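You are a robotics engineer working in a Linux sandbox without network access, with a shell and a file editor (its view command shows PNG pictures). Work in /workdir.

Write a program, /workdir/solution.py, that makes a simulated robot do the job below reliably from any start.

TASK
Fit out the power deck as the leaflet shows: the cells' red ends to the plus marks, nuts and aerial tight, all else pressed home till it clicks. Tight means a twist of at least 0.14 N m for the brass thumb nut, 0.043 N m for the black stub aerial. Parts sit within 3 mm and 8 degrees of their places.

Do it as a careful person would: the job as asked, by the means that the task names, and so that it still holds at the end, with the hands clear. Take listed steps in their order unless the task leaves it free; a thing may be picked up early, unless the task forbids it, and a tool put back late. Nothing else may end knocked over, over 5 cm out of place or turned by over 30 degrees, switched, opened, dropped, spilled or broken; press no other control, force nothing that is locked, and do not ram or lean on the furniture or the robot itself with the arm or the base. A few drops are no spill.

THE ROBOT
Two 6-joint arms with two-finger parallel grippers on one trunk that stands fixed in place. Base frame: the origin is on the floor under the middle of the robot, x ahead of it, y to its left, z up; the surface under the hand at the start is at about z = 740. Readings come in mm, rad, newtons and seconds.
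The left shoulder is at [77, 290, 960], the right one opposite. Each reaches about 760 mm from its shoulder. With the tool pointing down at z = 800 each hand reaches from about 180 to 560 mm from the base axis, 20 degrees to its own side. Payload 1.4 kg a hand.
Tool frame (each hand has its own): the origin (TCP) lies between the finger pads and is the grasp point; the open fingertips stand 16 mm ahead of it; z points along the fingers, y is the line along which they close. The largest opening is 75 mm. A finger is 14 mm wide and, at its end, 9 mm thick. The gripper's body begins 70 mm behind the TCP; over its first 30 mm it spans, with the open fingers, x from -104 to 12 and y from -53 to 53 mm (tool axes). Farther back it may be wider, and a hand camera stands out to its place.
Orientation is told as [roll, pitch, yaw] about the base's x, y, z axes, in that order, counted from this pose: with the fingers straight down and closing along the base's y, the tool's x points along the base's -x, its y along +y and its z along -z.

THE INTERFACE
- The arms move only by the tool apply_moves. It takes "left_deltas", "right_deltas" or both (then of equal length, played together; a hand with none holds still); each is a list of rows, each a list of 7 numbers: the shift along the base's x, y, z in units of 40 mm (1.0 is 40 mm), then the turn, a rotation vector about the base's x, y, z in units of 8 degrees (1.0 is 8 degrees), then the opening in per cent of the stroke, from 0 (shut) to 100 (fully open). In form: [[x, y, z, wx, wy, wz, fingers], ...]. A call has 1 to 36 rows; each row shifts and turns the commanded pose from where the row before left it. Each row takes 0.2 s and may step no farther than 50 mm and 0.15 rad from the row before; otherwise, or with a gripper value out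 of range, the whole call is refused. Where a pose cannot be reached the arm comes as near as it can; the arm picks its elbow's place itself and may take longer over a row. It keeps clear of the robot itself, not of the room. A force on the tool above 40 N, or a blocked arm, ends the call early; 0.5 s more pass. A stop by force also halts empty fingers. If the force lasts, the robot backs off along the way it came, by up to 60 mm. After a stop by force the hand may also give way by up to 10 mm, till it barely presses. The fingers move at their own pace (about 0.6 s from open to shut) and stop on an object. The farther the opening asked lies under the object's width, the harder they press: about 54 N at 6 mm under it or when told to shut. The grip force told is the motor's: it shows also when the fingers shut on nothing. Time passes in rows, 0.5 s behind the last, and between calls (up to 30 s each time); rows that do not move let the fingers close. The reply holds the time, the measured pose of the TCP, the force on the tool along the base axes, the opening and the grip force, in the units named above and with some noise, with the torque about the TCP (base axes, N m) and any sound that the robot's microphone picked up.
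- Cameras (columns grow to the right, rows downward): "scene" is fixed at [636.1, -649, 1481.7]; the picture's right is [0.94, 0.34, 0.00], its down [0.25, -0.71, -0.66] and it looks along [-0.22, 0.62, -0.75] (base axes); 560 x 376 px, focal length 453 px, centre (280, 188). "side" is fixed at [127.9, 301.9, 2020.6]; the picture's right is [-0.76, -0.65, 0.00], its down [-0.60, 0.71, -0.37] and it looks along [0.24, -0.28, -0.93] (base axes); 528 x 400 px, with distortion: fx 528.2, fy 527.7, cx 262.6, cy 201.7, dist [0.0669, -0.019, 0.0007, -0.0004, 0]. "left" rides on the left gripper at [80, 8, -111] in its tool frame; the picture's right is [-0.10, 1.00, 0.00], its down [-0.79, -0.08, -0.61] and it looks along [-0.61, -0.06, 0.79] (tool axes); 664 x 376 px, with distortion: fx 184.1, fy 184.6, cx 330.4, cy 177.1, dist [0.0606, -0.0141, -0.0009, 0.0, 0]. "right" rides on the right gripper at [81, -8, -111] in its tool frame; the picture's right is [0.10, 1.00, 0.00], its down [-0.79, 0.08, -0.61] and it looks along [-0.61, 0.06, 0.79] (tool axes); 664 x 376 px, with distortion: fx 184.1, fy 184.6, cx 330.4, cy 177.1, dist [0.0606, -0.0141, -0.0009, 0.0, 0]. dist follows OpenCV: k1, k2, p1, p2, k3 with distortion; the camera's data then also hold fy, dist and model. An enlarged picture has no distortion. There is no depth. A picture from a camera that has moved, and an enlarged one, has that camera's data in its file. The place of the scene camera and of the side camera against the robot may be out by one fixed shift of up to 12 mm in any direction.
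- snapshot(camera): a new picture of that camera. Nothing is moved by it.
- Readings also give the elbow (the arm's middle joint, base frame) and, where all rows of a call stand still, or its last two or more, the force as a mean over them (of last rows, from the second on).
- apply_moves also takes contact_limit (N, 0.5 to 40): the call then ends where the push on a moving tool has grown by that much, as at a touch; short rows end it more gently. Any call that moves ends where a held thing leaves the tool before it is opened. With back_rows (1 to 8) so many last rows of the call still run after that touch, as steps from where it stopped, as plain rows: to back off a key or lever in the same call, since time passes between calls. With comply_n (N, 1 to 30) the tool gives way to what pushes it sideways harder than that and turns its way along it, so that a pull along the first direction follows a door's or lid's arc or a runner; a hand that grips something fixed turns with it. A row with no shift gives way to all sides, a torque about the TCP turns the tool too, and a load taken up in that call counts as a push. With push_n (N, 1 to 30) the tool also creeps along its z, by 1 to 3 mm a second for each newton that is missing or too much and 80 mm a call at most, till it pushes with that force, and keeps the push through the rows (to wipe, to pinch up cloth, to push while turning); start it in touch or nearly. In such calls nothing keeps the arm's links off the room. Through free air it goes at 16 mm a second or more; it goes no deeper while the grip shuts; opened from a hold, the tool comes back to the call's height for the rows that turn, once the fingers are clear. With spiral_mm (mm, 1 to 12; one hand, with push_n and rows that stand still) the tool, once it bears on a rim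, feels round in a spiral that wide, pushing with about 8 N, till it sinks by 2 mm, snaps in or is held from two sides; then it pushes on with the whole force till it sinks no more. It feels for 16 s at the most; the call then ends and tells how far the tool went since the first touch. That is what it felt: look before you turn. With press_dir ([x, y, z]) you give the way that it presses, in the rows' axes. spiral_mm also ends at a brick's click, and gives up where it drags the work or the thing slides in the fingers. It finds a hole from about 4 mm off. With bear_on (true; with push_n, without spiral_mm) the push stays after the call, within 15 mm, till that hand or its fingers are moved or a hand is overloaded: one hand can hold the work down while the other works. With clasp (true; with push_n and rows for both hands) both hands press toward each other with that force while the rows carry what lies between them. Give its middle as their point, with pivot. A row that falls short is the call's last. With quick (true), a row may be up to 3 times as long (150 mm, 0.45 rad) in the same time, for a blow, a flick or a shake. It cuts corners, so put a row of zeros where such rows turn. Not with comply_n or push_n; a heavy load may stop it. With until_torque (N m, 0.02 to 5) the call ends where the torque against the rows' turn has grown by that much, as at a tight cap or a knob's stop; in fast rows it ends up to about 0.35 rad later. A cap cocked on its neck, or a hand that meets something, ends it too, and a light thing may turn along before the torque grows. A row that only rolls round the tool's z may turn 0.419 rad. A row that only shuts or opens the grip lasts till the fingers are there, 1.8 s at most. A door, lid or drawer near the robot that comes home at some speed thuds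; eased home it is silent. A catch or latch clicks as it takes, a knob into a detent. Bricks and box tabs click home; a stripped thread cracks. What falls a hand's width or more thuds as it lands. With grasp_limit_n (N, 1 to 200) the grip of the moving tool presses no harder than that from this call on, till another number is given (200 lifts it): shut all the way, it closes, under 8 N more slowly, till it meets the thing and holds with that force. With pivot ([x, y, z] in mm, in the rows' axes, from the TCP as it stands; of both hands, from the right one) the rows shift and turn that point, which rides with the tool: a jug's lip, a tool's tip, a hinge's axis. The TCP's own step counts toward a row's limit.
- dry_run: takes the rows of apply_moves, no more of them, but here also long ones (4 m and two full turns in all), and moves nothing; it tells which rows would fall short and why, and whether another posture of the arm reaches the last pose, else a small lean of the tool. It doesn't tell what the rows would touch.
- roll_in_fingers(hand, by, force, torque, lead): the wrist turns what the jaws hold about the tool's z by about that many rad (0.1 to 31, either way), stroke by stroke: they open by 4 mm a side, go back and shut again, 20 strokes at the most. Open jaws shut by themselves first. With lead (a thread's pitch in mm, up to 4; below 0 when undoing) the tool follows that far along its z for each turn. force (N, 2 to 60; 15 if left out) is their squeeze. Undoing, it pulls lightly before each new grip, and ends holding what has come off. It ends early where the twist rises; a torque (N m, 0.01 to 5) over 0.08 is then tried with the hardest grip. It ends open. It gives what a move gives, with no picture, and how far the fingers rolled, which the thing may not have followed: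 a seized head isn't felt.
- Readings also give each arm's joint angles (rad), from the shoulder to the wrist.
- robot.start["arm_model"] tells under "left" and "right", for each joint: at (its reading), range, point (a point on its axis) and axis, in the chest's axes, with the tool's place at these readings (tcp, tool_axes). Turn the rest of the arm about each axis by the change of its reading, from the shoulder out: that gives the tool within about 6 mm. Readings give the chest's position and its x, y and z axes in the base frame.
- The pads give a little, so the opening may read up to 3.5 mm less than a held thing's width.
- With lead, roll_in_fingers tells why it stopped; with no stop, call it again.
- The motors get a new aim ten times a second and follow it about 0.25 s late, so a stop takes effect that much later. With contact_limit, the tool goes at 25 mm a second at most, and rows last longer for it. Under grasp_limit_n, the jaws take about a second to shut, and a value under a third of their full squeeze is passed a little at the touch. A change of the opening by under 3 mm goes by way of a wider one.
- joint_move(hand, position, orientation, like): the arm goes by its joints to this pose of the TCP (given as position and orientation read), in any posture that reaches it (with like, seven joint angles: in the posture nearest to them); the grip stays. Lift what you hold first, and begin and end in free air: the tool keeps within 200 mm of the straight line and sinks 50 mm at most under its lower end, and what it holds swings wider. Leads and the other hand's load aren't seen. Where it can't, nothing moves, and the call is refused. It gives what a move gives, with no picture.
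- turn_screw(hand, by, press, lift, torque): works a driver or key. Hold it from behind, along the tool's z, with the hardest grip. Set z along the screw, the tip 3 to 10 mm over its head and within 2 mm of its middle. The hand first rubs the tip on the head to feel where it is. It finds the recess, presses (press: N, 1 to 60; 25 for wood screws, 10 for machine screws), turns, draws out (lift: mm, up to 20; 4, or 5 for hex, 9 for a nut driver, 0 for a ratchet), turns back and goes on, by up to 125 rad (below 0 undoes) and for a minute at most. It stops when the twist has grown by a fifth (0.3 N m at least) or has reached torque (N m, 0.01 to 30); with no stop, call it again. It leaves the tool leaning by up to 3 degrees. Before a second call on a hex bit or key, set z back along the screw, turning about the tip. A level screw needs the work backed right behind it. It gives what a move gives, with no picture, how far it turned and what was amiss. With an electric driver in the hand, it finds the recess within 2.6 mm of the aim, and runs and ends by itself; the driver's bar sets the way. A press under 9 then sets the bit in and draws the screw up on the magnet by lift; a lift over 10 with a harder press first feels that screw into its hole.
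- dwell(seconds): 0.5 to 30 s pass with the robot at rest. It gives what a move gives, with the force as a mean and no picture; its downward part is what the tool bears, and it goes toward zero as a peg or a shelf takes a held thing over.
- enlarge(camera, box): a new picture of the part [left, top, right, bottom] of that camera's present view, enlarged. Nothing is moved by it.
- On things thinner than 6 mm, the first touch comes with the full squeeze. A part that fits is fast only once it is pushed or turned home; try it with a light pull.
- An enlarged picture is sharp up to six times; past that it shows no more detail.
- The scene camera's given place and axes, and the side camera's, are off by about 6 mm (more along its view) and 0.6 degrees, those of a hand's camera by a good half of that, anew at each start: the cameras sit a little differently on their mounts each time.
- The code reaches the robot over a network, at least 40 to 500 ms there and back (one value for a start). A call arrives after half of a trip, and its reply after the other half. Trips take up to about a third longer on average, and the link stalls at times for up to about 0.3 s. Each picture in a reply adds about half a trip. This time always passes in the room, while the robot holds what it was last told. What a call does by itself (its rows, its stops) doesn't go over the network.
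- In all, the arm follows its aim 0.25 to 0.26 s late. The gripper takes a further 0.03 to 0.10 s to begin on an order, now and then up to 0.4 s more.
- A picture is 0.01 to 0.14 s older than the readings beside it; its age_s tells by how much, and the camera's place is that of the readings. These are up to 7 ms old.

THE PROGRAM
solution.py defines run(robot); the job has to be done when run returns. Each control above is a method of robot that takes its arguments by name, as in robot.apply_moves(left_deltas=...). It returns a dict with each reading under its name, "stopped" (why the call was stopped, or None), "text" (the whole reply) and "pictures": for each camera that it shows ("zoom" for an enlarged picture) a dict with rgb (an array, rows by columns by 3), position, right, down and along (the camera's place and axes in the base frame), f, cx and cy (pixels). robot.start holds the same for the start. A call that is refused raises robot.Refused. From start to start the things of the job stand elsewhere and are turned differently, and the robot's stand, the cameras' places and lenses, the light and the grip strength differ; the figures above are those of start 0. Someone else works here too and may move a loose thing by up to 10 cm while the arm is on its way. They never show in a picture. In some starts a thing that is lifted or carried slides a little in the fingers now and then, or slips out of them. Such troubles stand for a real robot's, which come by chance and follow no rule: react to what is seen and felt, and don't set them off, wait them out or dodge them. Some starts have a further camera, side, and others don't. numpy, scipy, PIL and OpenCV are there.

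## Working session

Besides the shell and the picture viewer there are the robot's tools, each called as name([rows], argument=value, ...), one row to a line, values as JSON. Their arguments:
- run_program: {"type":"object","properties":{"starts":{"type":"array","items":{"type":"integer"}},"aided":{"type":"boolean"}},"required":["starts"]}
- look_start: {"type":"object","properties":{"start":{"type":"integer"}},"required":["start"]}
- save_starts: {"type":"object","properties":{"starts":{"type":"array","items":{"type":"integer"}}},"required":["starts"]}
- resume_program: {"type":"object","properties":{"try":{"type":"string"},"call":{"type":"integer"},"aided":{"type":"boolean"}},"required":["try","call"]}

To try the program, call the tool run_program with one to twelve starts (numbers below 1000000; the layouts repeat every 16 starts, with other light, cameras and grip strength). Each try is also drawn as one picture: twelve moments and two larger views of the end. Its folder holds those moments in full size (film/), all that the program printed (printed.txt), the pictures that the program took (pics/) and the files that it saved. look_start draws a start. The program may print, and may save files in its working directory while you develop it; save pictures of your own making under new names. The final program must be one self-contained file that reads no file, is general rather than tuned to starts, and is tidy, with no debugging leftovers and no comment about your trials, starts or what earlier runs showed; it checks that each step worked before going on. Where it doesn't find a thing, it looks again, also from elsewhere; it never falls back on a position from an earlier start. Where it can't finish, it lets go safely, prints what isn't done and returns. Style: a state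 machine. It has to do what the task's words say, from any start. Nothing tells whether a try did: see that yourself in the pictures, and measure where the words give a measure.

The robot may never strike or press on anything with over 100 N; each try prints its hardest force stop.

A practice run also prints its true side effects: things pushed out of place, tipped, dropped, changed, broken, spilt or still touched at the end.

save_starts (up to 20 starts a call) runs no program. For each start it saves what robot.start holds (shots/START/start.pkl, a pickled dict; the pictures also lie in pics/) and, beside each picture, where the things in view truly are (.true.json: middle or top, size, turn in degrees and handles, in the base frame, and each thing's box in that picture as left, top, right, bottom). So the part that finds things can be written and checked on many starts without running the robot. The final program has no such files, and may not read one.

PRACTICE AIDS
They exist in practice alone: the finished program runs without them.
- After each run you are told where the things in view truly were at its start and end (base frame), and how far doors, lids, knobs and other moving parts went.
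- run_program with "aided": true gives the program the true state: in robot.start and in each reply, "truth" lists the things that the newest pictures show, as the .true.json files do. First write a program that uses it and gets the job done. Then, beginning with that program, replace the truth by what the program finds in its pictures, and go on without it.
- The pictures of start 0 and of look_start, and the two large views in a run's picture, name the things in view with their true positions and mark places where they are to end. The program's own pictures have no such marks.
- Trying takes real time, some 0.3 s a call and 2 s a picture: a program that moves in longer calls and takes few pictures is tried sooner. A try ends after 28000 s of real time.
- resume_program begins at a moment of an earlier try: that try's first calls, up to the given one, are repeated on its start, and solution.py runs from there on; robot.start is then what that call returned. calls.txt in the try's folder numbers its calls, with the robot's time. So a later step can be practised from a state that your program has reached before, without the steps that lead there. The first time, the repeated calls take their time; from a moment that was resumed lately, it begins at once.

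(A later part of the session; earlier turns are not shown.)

```bash
cd /workdir; cat src/j_plan.py
```

```text
# ---------------------------------------------------------------------------
# Planning: which hand takes a part, and how; and where it is put down on the way, if it must be
# ---------------------------------------------------------------------------

RELEASE_PLAY = 2.5
STANDOFF = pose([0, 0, -34])
SLANTS = np.radians([(3.75 * k, lean) for k in range(-48, 48) for lean in ((0,) if k % 2 else (0, -8, 8, -15, 15))
                     if k % 2 == 0 or 8 < abs(k) < 16])


class Grasp:
    """The tool's pose in a part's frame as the fingers close, and once the part has settled between them.

    A `rough` one will hold the part, but there is no telling just how.
    """

    def __init__(self, tool, held, width, opening, tilt, cost, rough=False):
        self.tool, self.held, self.width, self.opening = tool, held, width, opening
        self.tilt, self.cost, self.rough = tilt, cost, rough


def place_pads(kind, pinch, turn, opening, up):
    """Where the tool, turned so, best lies on a pinch, and the cost of that."""
    axis, middle, size = pinch
    grid = np.insert(np.mgrid[-3:4, -3:4].reshape(2, -1).T / 7, axis, 0, axis=1) * size
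    half = np.eye(3)[axis] * size / 2 * (kind is not CELL)
    faces = np.array([grid + half, grid - half]) @ turn
    offsets = np.array([(x, 0, z) for x in np.arange(-9, 9.1, 1.5) for z in np.arange(2, 20, 0.5)])
    x, _, z = np.moveaxis(faces + offsets[:, None, None], -1, 0)
    covered = (np.abs(x) < 7) & (z < 16)
    face = size.prod() / size[axis]
    share = np.minimum(1, covered.mean(2).min(1) * face / min(face, 120))
    off_middle = np.linalg.norm(covered.sum(1) @ grid[:, :2] / np.maximum(covered.sum((1, 2)), 1)[:, None], axis=1)
    places = middle - offsets @ turn.T
    tips = np.vstack([solid.rings.reshape(-1, 3) for solid in gripper(opening).solids[:4]]) @ turn.T
    spare = places @ up + (tips @ up).min() - kind.lowest(pose(turn=np.array([up] * 3)))
    if turn[2, 2] < 0:
        spare = np.minimum(spare, places[:, 2] + tips[:16, 2].min() - kind.floor)
    costs = 3 * (1 - share) ** 2 + 0.03 * off_middle ** 2 + 0.15 * np.maximum(0, 2.5 - spare) + 0.002 * (offsets[:, 0] ** 2 + 16 - offsets[:, 2])
    costs[(spare < 0.7) | (share < 0.15)] = np.inf
    return places[costs.argmin()], costs.min()


@functools.lru_cache(None)
def grasps(kind, up):
    """The ways to grip a part whose own axes have `up` pointing away from the table."""
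    up, found = unit(up), []
    for rank, pinch in enumerate(kind.pinches):
        axis, middle, size = pinch
        for sign, (tilt, lean) in itertools.product((1, -1), SLANTS):
            closing = sign * np.eye(3)[axis]
            square = rot(closing * tilt) @ np.c_[np.cross(closing, [0, 0, -1]), closing, [0, 0, -1]]
            turn = square @ rot_x(lean)
            if turn[:, 2] @ up > -0.5 or abs(turn[:, 1] @ up) > 0.4 or (lean and not kind.fold):
                continue
            for play, penalty in ((5.5, 0), (3, 0.5)):
                opening = round(size[axis] * math.cos(lean) + size[2] * abs(math.sin(lean)) + 2 * play)
                place, cost = place_pads(kind, pinch, turn, opening, up)
                tool = pose(place, turn)
                if cost < math.inf and gripper(opening).distance(apply(inv(tool), kind.shape.cloud[::2])).min() > 0.2:
                    held = pose(middle + square @ turn.T @ (place - middle), square)
                    cost += penalty + 0.2 * rank + (lean / ((14 if kind is CELL else 8) * DEG)) ** 2
                    found.append(Grasp(tool, held, size[axis], opening, abs(tilt), cost))
    return sorted(found, key=lambda grasp: grasp.cost)


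def grasps_at(kind, where):
    """Every (grasp, pose of the part) for a part that lies so; a round part may be thought of as turned."""
    poses = [where @ symmetry for symmetry in kind.symmetries[:12]] if not kind.fold else [where]
    return [(grasp, other) for other in poses for grasp in grasps(kind, tuple(np.round(other[2, :3] * 25).astype(int)))]


def rough_grasps_at(kind, where):
    """The same for grips that only serve to shift the part: at any heading, and anywhere along it."""
    points, found = apply(where, kind.shape.cloud), []
    foot, top = points[:, 2].min(), points[:, 2].max()
    offsets = [offset for offset in range(-36, 37, 12) if abs(offset) < kind.radius - 10]
    for yaw, tilt, offset in itertools.product(np.radians(range(0, 360, 15)), np.radians([0, 15, -15, 30, -30, 45]), offsets):
        turn = rot_z(yaw) @ rot_y(-tilt) @ TOOL_DOWN
        tool = pose(apply(where, kind.middle) + rot_z(yaw) @ [offset, 0, 0] - 13 * turn[:, 2], turn)
        tool[2, 3] += foot + max(1.2, 0.2 * (top - foot)) - apply(tool, gripper(20).corners)[:, 2].min()
        x, y, z = apply(inv(tool), points).T
        y = y[(np.abs(x) < 7) & (z < 16)]
        if len(y) < 8 or not 5 < np.ptp(y) < 60:
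            continue
        tool, skew = inv(where) @ tool @ pose([0, (y.min() + y.max()) / 2, 0]), math.acos(min(1, np.abs(turn[:, 1] @ where[:3, :3]).max()))
        for play, penalty in ((5.5, 0), (3, 0.5)):
            opening = round(np.ptp(y) + 2 * play)
            if gripper(opening).distance(apply(inv(tool), kind.shape.cloud[::2])).min() > 0.2:
                cost = 1.5 + penalty + (tilt / (40 * DEG)) ** 2 + (skew / (35 * DEG)) ** 2 + (offset / 30) ** 2
                found.append((Grasp(tool, tool, np.ptp(y), opening, abs(tilt), cost, rough=True), where))
    return found


def hinge(tool):
    """The point of a fuse about which it turns between the pads, for this pose of the tool in its frame."""
    face = np.array([(x, 0, z) for x in np.linspace(-2.5, 2.5, 6) for z in np.linspace(7.9, 19.4, 12)])
    x, _, z = apply(inv(tool), face).T
    return np.average(face, axis=0, weights=((np.abs(x) < 7) & (z < 16)) + 1e-3) + [0, 0, 1]


def slant_of(tool):
    """By how much the fingers lean across a fuse: positive where they point to its +x."""
    return math.atan2(tool[0, 2], -tool[2, 2])


def pivoted(tool, by):
    """The tool's pose in a fuse's frame once that has turned so far toward the fingers' line."""
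    return turned_about(hinge(tool), rot_y(by * np.sign(slant_of(tool)))) @ tool


class Stroke:
    """A push of a fuse's blades against a wall. It leans by `lean` as they touch, and swings about their tips."""

    def __init__(self, wall, lean, tool):
        self.wall, self.lean = wall, lean
        self.angle = min(abs(slant_of(tool)), lean)
        facing = wall @ pose(turn=rot_z(0 if slant_of(tool) > 0 else math.pi))
        self.tools = [facing @ pose(turn=rot_y((lean - by) * np.sign(slant_of(tool)))) @ pivoted(tool, by)
                      for by in np.linspace(0, self.angle, 7)]
        self.after = pivoted(tool, self.angle)


class Move:
    """One hand takes a part, thought of as lying at `start`, and brings it to `goal`: a seat or a place on the table.

    A fuse may need a `stroke` on the way.
    """

    def __init__(self, cost, hand=None, grasp=None, start=None, goal=None, seat=None, stroke=None):
        self.cost, self.hand, self.grasp, self.start = cost, hand, grasp, start
        self.goal, self.seat, self.stroke = goal, seat, stroke


class Planner:
    """Weighs the ways to bring a thing to one of some seats.

    `mishaps` are (hand, tool pose) that did not work out. The open fingers keep `least_room` mm from what is known.
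    """

    STAGING = 3.0

    def __init__(self, bench, hands, thing, seats, mishaps, least_room=0.3):
        self.bench, self.hands, self.thing, self.kind, self.seats = bench, hands, thing, thing.kind, seats
        self.mishaps, self.least_room = mishaps, least_room
        self.obstacles, self.known_costs = bench.obstacles(without=thing), {}

    def cost(self, hand, tool, opening):
        """How awkward it is to have the tool at this pose."""
        key = hand, opening, np.round(tool * 50).astype(int).tobytes()
        if key not in self.known_costs:
            self.known_costs[key] = math.inf
            shape = gripper(opening)
            heights = apply(tool, shape.corners)[:, 2] - TABLE_Z
            body = heights[shape.corners[:, 2] < -20].min()
            margin = min(hand.model.margin(tool), 0.3) if body > 3 and heights.min() > -3 else -1
            if margin > 0.04 and hand.model.margin(shifted(tool, [0, 0, 35])) > 0.02:
                known, unknown = self.obstacles.clearance(shape, tool, 12)
                if known > self.least_room:
                    cost = 2 * max(0, 1 - margin / 0.25) ** 2 + 3 * max(0, 1 - known / 4) ** 2
                    cost += 3 * (1 - unknown / 12) ** 2 + 2 * max(0, 1 - body / 15) ** 2
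                    cost += sum(2.5 * math.exp(-apart(tool, other) / 40) for whose, other in self.mishaps if whose is hand)
                    self.known_costs[key] = cost
        return self.known_costs[key]

    def stroke(self, hand, tool):
        """The cost of standing up a fuse that is held so, and the best stroke to begin with."""
        best = math.inf, None
        for lean in np.radians([25, 15, 35, 45]):
            model = Stroke(np.eye(4), lean, tool)
            extra = 1 + (lean / (55 * DEG)) ** 2 + 1.5 * (slant_of(model.after) / (14 * DEG)) ** 2
            for wall in WALLS:
                cost, wall = extra + 0.3 * (wall[2, 3] + 3), self.bench.deck @ wall
                for tool_there in model.tools[::3]:
                    cost += 0.5 * self.cost(hand, wall @ tool_there, 18) if cost < best[0] else 0
                if cost < best[0] and hand.model.margin(shifted(wall @ model.tools[-1], -12 * wall[:3, 0])) > 0.02:
                    best = cost, Stroke(wall, lean, tool)
        return best

    def entering(self, hand, held, width):
        """The best move that seats a part held so."""
        tilt, opening, best = math.acos(np.clip(-held[2, 2], -1, 1)), round(width + 2 * RELEASE_PLAY), Move(math.inf)
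        if tilt < (25 if self.kind in FUSES else 60 if self.kind.fold else 7) * DEG:
            for seat, symmetry in itertools.product(self.seats, self.kind.symmetries):
                goal = self.bench.goal(seat) @ symmetry
                cost = (tilt / (25 * DEG)) ** 2 + self.cost(hand, goal @ held, opening) + self.strain(hand, goal @ held, seat)
                if cost < best.cost:
                    best = Move(cost, goal=goal, seat=seat)
        return best

    def seating(self, hand, grasp):
        """The best move that seats a part held so, with a stroke on the way if that is better."""
        best = self.entering(hand, grasp.held, grasp.width)
        if self.kind in FUSES and 8 * DEG < grasp.tilt < 95 * DEG:
            upright = self.entering(hand, pivoted(grasp.held, abs(slant_of(grasp.held))), grasp.width)
            if upright.cost + 1 < best.cost:
                cost, upright.stroke = self.stroke(hand, grasp.held)
                upright.cost += cost
                best = min(best, upright, key=lambda move: move.cost)
        return best

    def strain(self, hand, tool, seat):
        """A part that is screwed on wants the wrist near the middle of its range, and room to turn it."""
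        if not self.kind.thread:
            return 0.0
        if min(hand.model.margin(shifted(tool, by)) for by in (0, self.bench.beside(seat) + [0, 0, 30])) < 0.02:
            return math.inf
        cramped = sum(hand.model.margin(tool @ pose(turn=rot_z(roll))) < 0.1 for roll in (-1.5, -0.8, 0.8, 1.5))
        return 0.3 * hand.model.joints(tool, np.zeros(6))[5] ** 2 + 0.6 * cramped

    def picks(self, ways=grasps_at):
        """Every way to take up the part, cheapest first. The camera should have the part in sight on the way."""
        moves = [Move(grasp.cost + self.cost(hand, start @ grasp.tool, grasp.opening), hand, grasp, start)
                 for grasp, start in ways(self.kind, self.thing.pose) for hand in self.hands]
        moves = [move for move in moves if move.cost < math.inf]
        for move in moves:
            camera = move.start @ move.grasp.tool @ STANDOFF @ move.hand.model.mount
            move.cost += 4 * self.bench.hidden_share(self.thing, camera[:3, 3]) ** 2
        return sorted(moves, key=lambda move: move.cost)

    def direct(self, picks):
        best = Move(math.inf)
        for pick in picks:
            if pick.cost >= best.cost:
                break
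            end = self.seating(pick.hand, pick.grasp)
            if pick.cost + end.cost < best.cost:
                best = Move(pick.cost + end.cost, pick.hand, pick.grasp, pick.start, end.goal, end.seat, end.stroke)
        return best

    def free_spots(self):
        """Poses on the mat, spread round the deck, where there is room to put the part down; and how cramped each is."""
        bench = self.bench
        mat = ndimage.binary_closing(bench.mat, iterations=4)
        taken = (bench.ceiling > 0) | (~mat & (mat.sum() > 1500))
        cells = np.round(apply(inv(bench.deck), self.obstacles.known)[:, :2] / bench.STEP).astype(int) + bench.MIDDLE
        taken[tuple(np.clip(cells, 0, np.array(taken.shape) - 1).T)] = True
        room = ndimage.distance_transform_edt(~ndimage.binary_closing(ndimage.binary_opening(taken, np.ones((2, 2))))) * bench.STEP
        room -= norm(np.ptp(apply(self.thing.pose, self.kind.shape.corners), axis=0)[:2]) / 2
        worth = np.minimum(room, 40) - 0.08 * np.linalg.norm(bench.places - bench.deck[:3, 3], axis=2)
        worth[(room < 6) | (bench.places[..., 0] < 230)] = -np.inf
        spots = []
        while len(spots) < 14 and worth.max() > -np.inf:
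            best = np.unravel_index(worth.argmax(), worth.shape)
            spots.append((bench.places[best], max(0, 1 - room[best] / 25)))
            worth[np.linalg.norm(bench.places - bench.places[best], axis=2) < 55] = -np.inf
        return [(pose(spot, rot_z(k * math.pi / 6)), cramped) for spot, cramped in spots for k in range(12)]

    def putting(self, pick, goal):
        """The cost of putting the part down so."""
        tool = goal @ pick.grasp.held
        if tool[2, 2] > -0.45 or apply(tool, gripper(20).corners)[:, 2].min() < TABLE_Z + 0.3:
            return math.inf
        return self.cost(pick.hand, tool, round(pick.grasp.width + 2 * RELEASE_PLAY) + 2)

    def staged(self, picks, posture, onward, limit=math.inf):
        """The first move of the best plan that puts the part down in a posture and grips it anew at an `onward` cost."""
        best, firsts = Move(limit), {}
        for pick in picks:
            if (posture.rest @ pick.grasp.held)[2, 2] < -0.45:
                firsts.setdefault((pick.hand, np.round(pick.grasp.held[:3, :3], 2).tobytes()), pick)
        seconds = [(grasp.cost + onward(hand, grasp), hand, grasp, start)
                   for grasp, start in grasps_at(self.kind, posture.rest) if firsts and grasp.cost < 3.5 for hand in self.hands]
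        seconds = sorted((second for second in seconds if second[0] < math.inf), key=lambda second: second[0])[:60]
        for place, cramped in self.free_spots if seconds else ():
            base, then = self.STAGING + cramped, math.inf
            for cost, hand, grasp, start in seconds:
                if cost >= then or base + picks[0].cost + cost >= best.cost:
                    break
                then = min(then, cost + self.cost(hand, place @ start @ grasp.tool, grasp.opening))
            for pick in firsts.values():
                if base + then + pick.cost >= best.cost:
                    break
                cost = base + then + pick.cost + self.putting(pick, place @ posture.rest)
                if cost < best.cost:
                    best = Move(cost, pick.hand, pick.grasp, pick.start, place @ posture.rest)
        return best

    def first_move(self, picks, reluctance=0.0):
        """The first move of the best plan, or None; `reluctance` counts against putting the part down."""
        moves = [self.direct(picks)]
        if picks and moves[0].cost > picks[0].cost + self.STAGING + reluctance:
            moves.append(self.staged(picks, self.kind.at_rest, lambda *way: self.seating(*way).cost, moves[0].cost - reluctance))
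        if not any(move.hand for move in moves):
            # A part that lies on its back is first laid on its side.
            moves = [self.staged(picks, posture, lambda _, grasp: (grasp.tilt / (40 * DEG)) ** 8)
                     for posture in self.kind.postures if self.thing.pose[2, 2] + 0.3 < posture.rest[2, 2] < 0.9]
        return min((move for move in moves if move.hand), key=lambda move: move.cost, default=None)

    def shifting(self, limit):
        """A move that only takes the part to a handier place, in any grip that holds it; None if it costs over `limit`."""
        posture = self.thing.posture
        onward = (lambda *way: self.seating(*way).cost) if posture is self.kind.at_rest else (lambda *_: 8.0)
        move = self.staged(self.picks(rough_grasps_at)[:60], posture, onward, limit)
        return move if move.hand else None

    def riddance(self, picks):
        """A move that only puts the part down somewhere free, as near to one of its postures as can be; or None."""
        best = Move(math.inf)
        for pick in picks[:10]:
            hanging = self.kind.posture(TOOL_DOWN @ pick.grasp.held[:3, :3].T)
            for rank, posture in enumerate([*self.kind.postures, hanging]):
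                for place, cramped in self.free_spots:
                    cost = pick.cost + cramped + 3 * min(rank, 1) + 3 * (posture is hanging)
                    cost += self.putting(pick, place @ posture.rest) if cost < best.cost else 0
                    if cost < best.cost:
                        best = Move(cost, pick.hand, pick.grasp, pick.start, place @ posture.rest)
        return best if best.hand else None
```

```bash
cd /workdir; cat src/e_kit.py src/i_move.py
```

```text
# ---------------------------------------------------------------------------
# The kit. Each part's frame has its origin under its middle and lies parallel
# to the deck's once the part is seated. The deck's origin is on its plate,
# with x toward the arming socket and y toward the board's side.
# ---------------------------------------------------------------------------

DECK_Z = TABLE_Z + 9


def deck_solids():
    faint = dict(rounding=0.4, trust=0.45)
    solids = [box(0, 0, 220, 100, -5, 0, CREAM, 0.4), box(0, 0, 256, 110, -9, -5, SLATE, **faint)]
    for s in (1, -1):
        solids += [box(0, s * 52.8, 24, 5.2, -5, 3.2, SLATE, **faint), box(s * 112.8, 0, 5.2, 16, -5, 3.2, SLATE, **faint),
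                   spot(s * 122, 0, 7, -4.3, STEEL, 0.3), patch(-23, s * 17, 9, 9, 0.05, RED),
                   box(-88, s * 39.7, 15.4, 15.4, 0, 23.3, CREAM, **faint), box(-66, s * 17, 56, 10, 0, 4.3, CREAM, **faint),
                   cylinder(-88, s * 39.7, 3.8, 21.3, 29.1, BRASS, 1.2, sides=12, crease=0)]
        for t in (1, -1):
            solids += [box(t * 103.8, s * 52.8, 14.5, 5.2, -5, 3.2, SLATE, **faint),
                       box(t * 112.8, s * 45.8, 5.2, 19.2, -5, 3.2, SLATE, **faint),
                       box(-66 + t * 35.05, s * 17, 3.3, 18, 0, 19.8, CREAM, **faint)]
            solids += [box(-66 + t * 24, s * 17 + u * 10.9, 5.8, 2.9, 0, 16, CREAM, **faint) for u in (1, -1)]
    solids += [cylinder(x, y, 8, 0, 8, CREAM, sides=16, **faint) for x, y in ((-6, 41), (46, 41), (98, 41), (46, 0))]
    for x in (-6, 98):
        solids += [cylinder(x, 0, 10, 0, 8, CREAM, sides=16, **faint), cylinder(x, 0, 4.8, 8, 16.5, STEEL, sides=12, **faint)]
    solids += [cylinder(x, -33, 3.8, -1, 5.7, BRASS, 1.0, sides=12, crease=0) for x in (20, 40)]
    return solids + socket(74, -33, 19.35, 12.35, 0, 7, YELLOW, 2.3, 1.0)


def board_solids():
    solids = [box(0, 0, 119.9, 57.9, 0, 1.7, GREEN), cylinder(52, 18, 7.7, 1.7, 10.5, SLATE, 0.4, sides=16)]
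    solids += [spot(x, -19, 6, 1.7, SLATE) for x in (-52, 52)]
    for x, y, width, depth in ((-44, 14, 15.7, 21.7), (-14, 14, 15.7, 21.7), (26, 14, 27.3, 17.3), (22, -17, 17.3, 15.3)):
        solids += socket(x, y, width, depth, 1.7, 8.75, BLACK, 2.3, 1.15)
    for x, colour in ((-26, RED), (-4, BLUE)):
        solids += socket(x, -16, 7.8, 20.8, 1.7, 8.7, colour, 2.8, 1.5)
    return solids


def nut_solids():
    return [cylinder(0, 0, 22.2, 9.3, 17.7, BRASS, 0.4, sides=32), cylinder(0, 0, 10.8, 0, 9.8, BRASS, 0.4),
            spot(0, 0, 5.8, 17.7, BLACK, 0.7)]


def cell_solids():
    lying = pose([0, 0, 9], rot_y(90 * DEG))
    return [s.placed(lying) for s in (cylinder(0, 0, 18, -32.4, 30.6, TEAL, 0.4, sides=32),
                                      cylinder(0, 0, 18.1, 19.4, 30.5, RED, sides=32, crease=1),
                                      cylinder(0, 0, 6, 29.6, 32.4, STEEL, sides=12, trust=0.3))]


def clamp_solids():
    return [box(0, 0, 16, 94, 0, 10.6, ORANGE, 0.7)]


def charger_solids():
    return [box(0, 0, 22, 12, 0, 7.4, BLACK), box(0, 0, 31.8, 21.9, 7.4, 8.8, GREEN),
            box(9.45, 0, 14.7, 13.9, 8.8, 16.1, STEEL, 0.6), box(-8, 0, 10, 10, 8.8, 15.5, SLATE, 1.5)]


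def driver_solids():
    return [box(0, 0, 10, 16, 0, 7.4, BLACK), box(0, 0, 16, 21.9, 7.4, 8.8, PURPLE),
            box(0, 0, 13.9, 13.9, 8.8, 9.6, STEEL, trust=0.4),
            *[box(i * 3.2, 0, 1.1, 13.9, 9.3, 19.9, STEEL, trust=0.6) for i in range(-2, 3)]]


def relay_solids():
    return [box(0, 0, 12, 10, 0, 7.5, BLACK), box(0, 0, 17.8, 15.8, 7.2, 25, BLACK, 0.9)]


def fuse_solids(colour):
    return [box(0, 0, 5.4, 18.9, 7.5, 19.9, colour, 0.6), *[box(0, y, 0.8, 5, 0, 7.8, STEEL) for y in (-4.75, 4.75)]]


def receiver_solids():
    return [box(0, 0, 35.65, 21.8, 0, 14.95, GREY, 1.6), cylinder(8.9, 0, 5.75, 14, 19.9, BRASS, 0.7, sides=16),
            patch(-7.9, 0, 15.85, 13.85, 15, WHITE)]


def link_solids():
    around, rings = np.arange(8) * math.pi / 4, []
    for a, z in [(0, 20.2), *[(a, 27.1) for a in np.linspace(0, math.pi, 7)], (math.pi, 20.2)]:
        radius = 4.6 + 1.8 * np.cos(around)
        rings.append(np.c_[radius * math.cos(a), 1.8 * np.sin(around), z + radius * math.sin(a)])
    return [box(0, 0, 14.15, 7.1, 0, 7.6, YELLOW), box(0, 0, 19.1, 12, 7.3, 21, YELLOW, 1.0),
            *[Solid(a, b, RED, smooth=True, trust=0.4, crease=0) for a, b in zip(rings, rings[1:])]]


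def aerial_solids():
    return [cylinder(0, 0, 14.4, 0, 8.5, BRASS, 0.3, crease=0.6), cylinder(0, 0, 13.8, 8.5, 22.8, BLACK, crease=0),
            cylinder(0, 0, 13.8, 22.8, 31.3, BLACK, top=5.3, crease=0),
            cylinder(0, 0, 5.6, 30.3, 62.6, BLACK, 0.6, top=4.65, sides=12, crease=0)]


def stand_solids():
    return [box(0, 0, 124, 63.5, 0, 8, GREY), *[patch(x, 0, 2, 15, 8, BLACK) for x in (20, 48)],
            *[box(x, y, 6, 3, 8, 12, GREY, trust=0.4) for x in (-50, -6) for y in (-27.8, -8.1, 8.1, 27.8)]]


def rest_solids():
    return [box(x, 0, 8, 64, 0, 10, WOOD) for x in (-36, 36)] + [box(0, 0, 64, 12, 0, 10, WOOD)]


def finger_solids(gap, sections, rounding=0.0):
    """Both fingers in the tool's frame, from sections (z, front x, back x, inner y, outer y)."""
    solids = []
    for s in (1, -1):
        rings = [[(x, s * (gap / 2 + y), z) for x, y in ((back, inner), (front, inner), (front, outer), (back, outer))]
                 for z, front, back, inner, outer in sections]
        solids += [Solid(a, b, SLATE, rounding, crease=0) for a, b in zip(rings, rings[1:])]
    return solids


def fingertips(gap):
    """The ends of the fingers, exactly as they show."""
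    shape = Shape(finger_solids(gap, [(15.1, 6.1, -4.45, 0.8, 2.27), (-4, 6.15, -22.3, 1.0, 5.63)], 0.85), 0.35)
    shape.trust *= shape.points[:, 2] > -2.5
    return shape


@functools.lru_cache(None)
def hand_in_view(gap):
    """What of the gripper is in its own camera's way."""
    sections = (16, 7, -5.3, 0, 3.1), (-13, 7.2, -31, 0.2, 8), (-48, 8.3, -61.2, 2, 21), (-64, 9, -102, 2, 23)
    return Shape(finger_solids(gap, sections) + [box(-46, 0, 116, 110, -105, -64, SLATE), box(-44, 0, 70, 80, -210, -100, SLATE)], 50)


@functools.lru_cache(None)
def gripper(gap):
    """The room taken by the fingers, the gripper's body, the wrist and the camera on its rod."""
    steps = (16, 4.5, 7, -7, 9), (4.5, -13, 7.5, -31, 9.5), (-13, -30, 8.5, -46, 15), (-30, -48, 10, -62, 22), (-48, -62, 12, -104, 26)
    fingers = [box((front + back) / 2, s * (gap + thick) / 2, front - back, thick, start, end, SLATE)
               for end, start, front, back, thick in steps for s in (1, -1)]
    camera = box(0, 0, 28, 46, -28, 1, SLATE).placed(pose([80, 0, -111], rot_y(-37.5 * DEG)))
    return Shape(fingers + [box(-46, 0, 122, 114, -105, -62, SLATE), box(-44, 0, 76, 86, -210, -100, SLATE),
                            box(35, 0, 100, 34, -150, -124, SLATE), camera], 50)


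class Kind:
    """A kind of thing: its shape, how it lies about, where the fingers can pinch it and how it goes in.

    `fold` is how often a turn about z brings it back to itself (0: always). A pinch is the axis along which the
    fingers close, and the middle and size of the box that they close on. Above `floor` a seated part is free to grip.
    It meets its guides `entry` mm above its seat and is surely in them below `caught`. It is pressed home at `button`.
    """

    def __init__(self, name, solids, fold, pinches=(), floor=0.0, entry=7.0, caught=None, button=None, thread=None,
                 lying=None, raised=0.0):
        self.name, self.shape, self.fold, self.thread = name, Shape(solids, 0.8), fold, thread
        self.floor, self.entry, self.caught = floor, entry, caught or entry - 2.7
        self.pinches = [(axis, np.array(middle, float), np.array(size, float)) for axis, middle, size in pinches]
        low, high = self.shape.corners.min(0), self.shape.corners.max(0)
        self.middle, self.radius, self.top = (low + high) / 2, norm(high - low) / 2, high[2]
        self.button = button or (0, 0, self.top)
        self.bounds = box(*self.middle[:2], *(high - low)[:2], low[2], high[2], GREY)
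        self.symmetries = [pose(turn=rot_z(k * 2 * math.pi / (fold or 24))) for k in range(fold or 24)]
        self.usual = self.posture(np.eye(3) if lying is None else lying, raised)
        self.at_rest = self.posture(np.eye(3)) if raised else self.usual

    @property
    def clicks(self):
        return self is not BOARD and not self.thread

    def lowest(self, where):
        return min(apply(where, solid.rings)[..., 2].min() - solid.rounding for solid in self.shape.solids)

    def posture(self, turn, raised=0.0):
        rest = pose(-turn @ self.middle, turn)
        rest[2, 3] += raised - self.lowest(rest)
        fold = self.fold if abs(turn[2, 2]) > 0.99 else 1
        count = math.ceil(max(24, 1.25 * self.radius) / fold) if fold else 1
        return Posture(self.shape, rest, np.arange(count) * 2 * math.pi / count / (fold or 1))

    def postures(self):
        """The ways in which the part can come to rest on the table, the proper one first."""
        points = [solid.rings.reshape(-1, 3) for solid in self.shape.solids]
        centre = np.average([p.mean(0) for p in points], axis=0, weights=[spatial.ConvexHull(p).volume for p in points])
        faces = spatial.ConvexHull(self.shape.corners - centre).equations
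        faces = faces[np.argsort(-faces[:, 3])]
        stable = ((faces[:, :3] * -faces[:, 3:]) @ faces[:, :3].T + faces[:, 3] < 1e-3).all(1) & (faces[:, 3] > 2.2 * faces[0, 3])
        found = [self.at_rest]
        for up in -faces[stable & (self is not CELL), :3]:
            up = up if self.fold else np.array([norm(up[:2]), 0, up[2]])
            up = up if len(points) > 1 else np.abs(up)
            if all(other.rest[2, :3] @ turn[:3, :3] @ up < math.cos(12 * DEG) for other in found for turn in self.symmetries):
                found.append(self.posture(rot_y(-math.acos(np.clip(up[2], -1, 1))) @ rot_z(-math.atan2(up[1], up[0]))))
        return found


class Thread:
    """How a part is screwed down: the width that the fingers close on, their squeeze in newtons as the threads meet
    and for the last turn, and the twist in N m that is asked for."""

    def __init__(self, width, starting_grip, final_grip, tight):
        self.width, self.starting_grip, self.final_grip, self.tight = width, starting_grip, final_grip, tight


class Seat:
    """Where a part belongs: on the deck itself, or on the part in another seat. `beside` is a free spot as high."""

    def __init__(self, kind, place, on=None, beside=(0, 0, 0)):
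        self.kind, self.pose, self.on, self.beside = kind, pose(place), on, beside


X, Y = 0, 1
DECK = Kind('deck', deck_solids(), 1)
STAND = Kind('stand', stand_solids(), 1)
STAND_BASE = Shape(stand_solids()[:1])
REST = Kind('board rest', rest_solids(), 2)
BOARD = Kind('board', board_solids(), 1, [(Y, (22, -1, 5.2), (17, 47.3, 7)), (X, (-29, 14, 5.2), (45.7, 21, 7))], 1.7, 8.5, 2.5,
             button=(-4, -16, 8.7), raised=10)
NUT = Kind('thumb nut', nut_solids(), 0, [(Y, (0, 0, 13.5), (5, 22.2, 8.4))], 10.3, 6.8, 5.5, thread=Thread(22.2, 12, 200, 0.14))
CELL = Kind('cell', cell_solids(), 1, [(Y, (0, 0, 9), (16, 18, 9))], 2, 15.5)
CLAMP = Kind('clamp', clamp_solids(), 2, [(X, (0, 0, 5.3), (16, 16, 10))], 0.5, 5.8)
CHARGER = Kind('charger', charger_solids(), 1, [(Y, (7, 0, 12.4), (10, 13.9, 7)), (X, (1.9, 0, 12.2), (29.8, 9, 6.4))], 8.8)
DRIVER = Kind('driver', driver_solids(), 2, [(axis, (0, 0, 14.6), (13.9, 13.9, 10.5)) for axis in (X, Y)], 10.5)
RELAY = Kind('relay', relay_solids(), 2, [(axis, (0, 0, 16), (17.8, 15.8, 17)) for axis in (X, Y)], 8)
FUSES = RED_FUSE, BLUE_FUSE = [
    Kind(name, fuse_solids(colour), 2, [(Y, (0, 0, 13.7), (5.4, 18.9, 12.4))], 4, lying=rot_y(90 * DEG))
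    for name, colour in (('red fuse', RED), ('blue fuse', BLUE))]
RECEIVER = Kind('receiver', receiver_solids(), 1, [(Y, (0, 0, 8.5), (16, 21.8, 11)), (X, (0, 0, 8.5), (35.7, 16, 11))], 3, 5.7,
                button=(-9, 0, 15))
LINK = Kind('arming link', link_solids(), 2, [(axis, (0, 0, 14), (19.1, 12, 12)) for axis in (Y, X)], 7.5)
AERIAL = Kind('aerial', aerial_solids(), 0, [(Y, (0, 0, 15), (4, 13.8, 14))], 8.5, 5, 3.8, thread=Thread(13.8, 8, 38, 0.043))

# The leaflet, step by step
BOARD_SEAT, RECEIVER_SEAT = Seat(BOARD, (46, 19, 8)), Seat(RECEIVER, (30, -33, 0))
LEAFLET = [[BOARD_SEAT],
           [Seat(NUT, (-6, 0, 9.7), beside=(12.5, 0, 0)), Seat(NUT, (98, 0, 9.7), beside=(-12.5, 0, 0))],
           [Seat(CELL, (-66, 17, 4.3)), Seat(CELL, (-66, -17, 4.3))],
           [Seat(CLAMP, (-88, 0, 23.3))],
           [Seat(CHARGER, (26, 14, 1.7), BOARD_SEAT), *[Seat(DRIVER, (x, 14, 1.7), BOARD_SEAT) for x in (-44, -14)]],
           [Seat(BLUE_FUSE, (-4, -16, 1.7), BOARD_SEAT), Seat(RED_FUSE, (-26, -16, 1.7), BOARD_SEAT),
            Seat(RELAY, (22, -17, 1.7), BOARD_SEAT)],
           [RECEIVER_SEAT],
           [Seat(LINK, (74, -33, 0)), Seat(AERIAL, (9, 0, 15.1), RECEIVER_SEAT, beside=(-17, 0, 0))]]
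SEATS = [seat for step in LEAFLET for seat in step]
KINDS = list(dict.fromkeys(seat.kind for seat in SEATS))

# Upright faces of the jig that a fuse's blades can be pushed against: x points out of each
WALLS = [pose(place, rot_z(facing * DEG)) for z in (-3, -1.2) for s in (1, -1) for place, facing in (
    *[((x, s * 55.4, z), s * 90) for x in (-106, 0, 106)], *[((s * 115.4, y, z), 90 - s * 90) for y in (-45.8, 45.8)])]


# ---------------------------------------------------------------------------
# Getting about: safe ways for a hand, and good places to look from
# ---------------------------------------------------------------------------

def lifted(hand, tool, rise, pull):
    """A pose raised and drawn in toward the arm's foot."""
    outward = np.r_[(tool[:3, 3] - hand.model.foot[:3, :3] @ hand.kinematics.foot)[:2], 0]
    return shifted(tool, [0, 0, rise] - unit(outward) * np.clip(norm(outward) - 330, 0, pull))


def room_at(hand, obstacles, shape, tool):
    """How far a hand keeps from everything, the table included."""
    return min(*obstacles.clearance(shape, tool), apply(tool, shape.corners)[:, 2].min() - TABLE_Z)


def route(hand, obstacles, target):
    """The poses by way of which a hand best gets to a target."""
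    start, shape, ways = hand.tool, hand.bulk(), []
    rooms = [room_at(hand, obstacles, shape, tool) for tool in (start, target)]
    for rise, pull, by_home in ((0, 0, 0), (20, 0, 0), (45, 0, 0), (90, 0, 0), (60, 60, 0), (130, 130, 0), (60, 0, 1), (110, 110, 1)):
        ends = [lifted(hand, tool, max(0, min(rise, TABLE_Z + 90 + rise - tool[2, 3])), pull) for tool in (start, target)]
        way = [tool for tool, near in zip(ends, (start, target)) if norm(tool - near) > 5 and hand.model.margin(tool) > 0]
        way[len(way) // 2:len(way) // 2] = [hand.home] * by_home
        shortfall = 0.0
        for q in hand.path(way + [target])[0]:
            tool = hand.model.tool(q, hand.sense)
            away = [apart(tool, end) for end in (start, target)]
            wanted = min(15, *(room + 0.3 * distance - 1 for room, distance in zip(rooms, away)))
            shortfall += max(0, wanted - room_at(hand, obstacles, shape, tool)) + 20 * (hand.model.margin(tool) < 0 < min(away) - 30)
        ways.append((shortfall, way + [target]))
        if shortfall == 0:
            break
    log('route', hand.side, [round(s) for s, _ in ways])  # dev
    return min(ways, key=lambda way: way[0])[1]


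def viewpoint(hand, obstacles, point, slant=0.0):
    """The tool's pose for a good look down at a point, and a measure of how coarse that look is."""
    foot, mount, options = hand.kinematics.foot, hand.model.mount, []
    backs = -60, 0, 60, 120, 200, 250, 300, 400
    for back, side, height, dip in itertools.product(backs, (0, -130, 130), (290, 370, 460), (12, 0, 24)):
        outward = unit(np.r_[(point - foot)[:2], 0])
        eye = point - outward * back + np.cross([0, 0, side], outward) + [0, 0, height]
        facing = rot_z(math.atan2(*(eye - foot)[1::-1]))
        ahead, _, below = (point - eye) @ facing
        turn = facing @ rot_y(-np.clip(math.atan2(ahead, -below) - dip * DEG, -25 * DEG, 50 * DEG)) @ rot_z(slant) @ TOOL_DOWN
        x, _, z = (point - eye) @ turn
        off_middle = abs(math.atan2(-x, z) / DEG - 13)
        if off_middle < 10:
            coarseness = norm(point - eye) ** 2 / height - 1.2 * slant * side + 2 * off_middle
            options.append((coarseness, pose(eye - turn @ mount[:3, 3], turn)))
    for coarseness, tool in sorted(options, key=lambda option: option[0]):
        if hand.model.margin(tool) > 0.08 and room_at(hand, obstacles, gripper(12), tool) > 15:
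            return coarseness, tool
    return math.inf, None


def calibration_poses(hand, bench):
    """Safe and varied poses of the tool from which its camera has the deck in view."""
    chance, obstacles, poses = np.random.default_rng(0), bench.obstacles(), []
    corners = apply(bench.deck, [(x, y, 0) for x in (-90, 90) for y in (-40, 40)])
    body = hand.blockers()[0][0]
    for _ in range(6000):
        azimuth, radius, height, tilt, lean, roll = chance.uniform([-1.6, 200, 830, -0.2, -0.45, -1.8], [1.6, 560, 990, 0.8, 0.45, 1.8])
        tool = pose(hand.kinematics.foot, rot_z(azimuth)) @ pose([radius, 0, height], rot_y(-tilt) @ rot_x(lean) @ rot_z(roll) @ TOOL_DOWN)
        camera = tool @ hand.model.mount
        seen = apply(inv(camera), corners)
        eye = apply(inv(bench.deck), camera[:3, 3])
        if ((np.abs(seen[:, :2]) < seen[:, 2:] * [1.2, 0.8]).all() and norm(eye[:2]) < 1.2 * eye[2] and norm(eye) < 520
                and not body.hides(apply(inv(tool), corners), hand.model.mount[:3, 3], 4).any()
                and hand.model.margin(tool) > 0.15 and room_at(hand, obstacles, gripper(12), shifted(tool, [0, 0, -15])) > 15):
            poses.append(tool)
            if len(poses) == 120:
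                break
    return poses


def information_gain(hand, deck, tool):
    """How much a sighting of the deck from this pose would tell of the arm's errors."""
    seen, slopes = hand.model.predict(hand.joints(tool), np.zeros(6), deck)
    far = norm(seen[:3, 3]) / 300
    weight = spread(seen, [0.5 * far, 0.5 * far, 0.8 * far], [0.35 * far, 0.25 * far, 0.15 * far])
    return np.linalg.slogdet(np.eye(6) + weight @ slopes @ hand.model.covariance @ slopes.T)[1]
```

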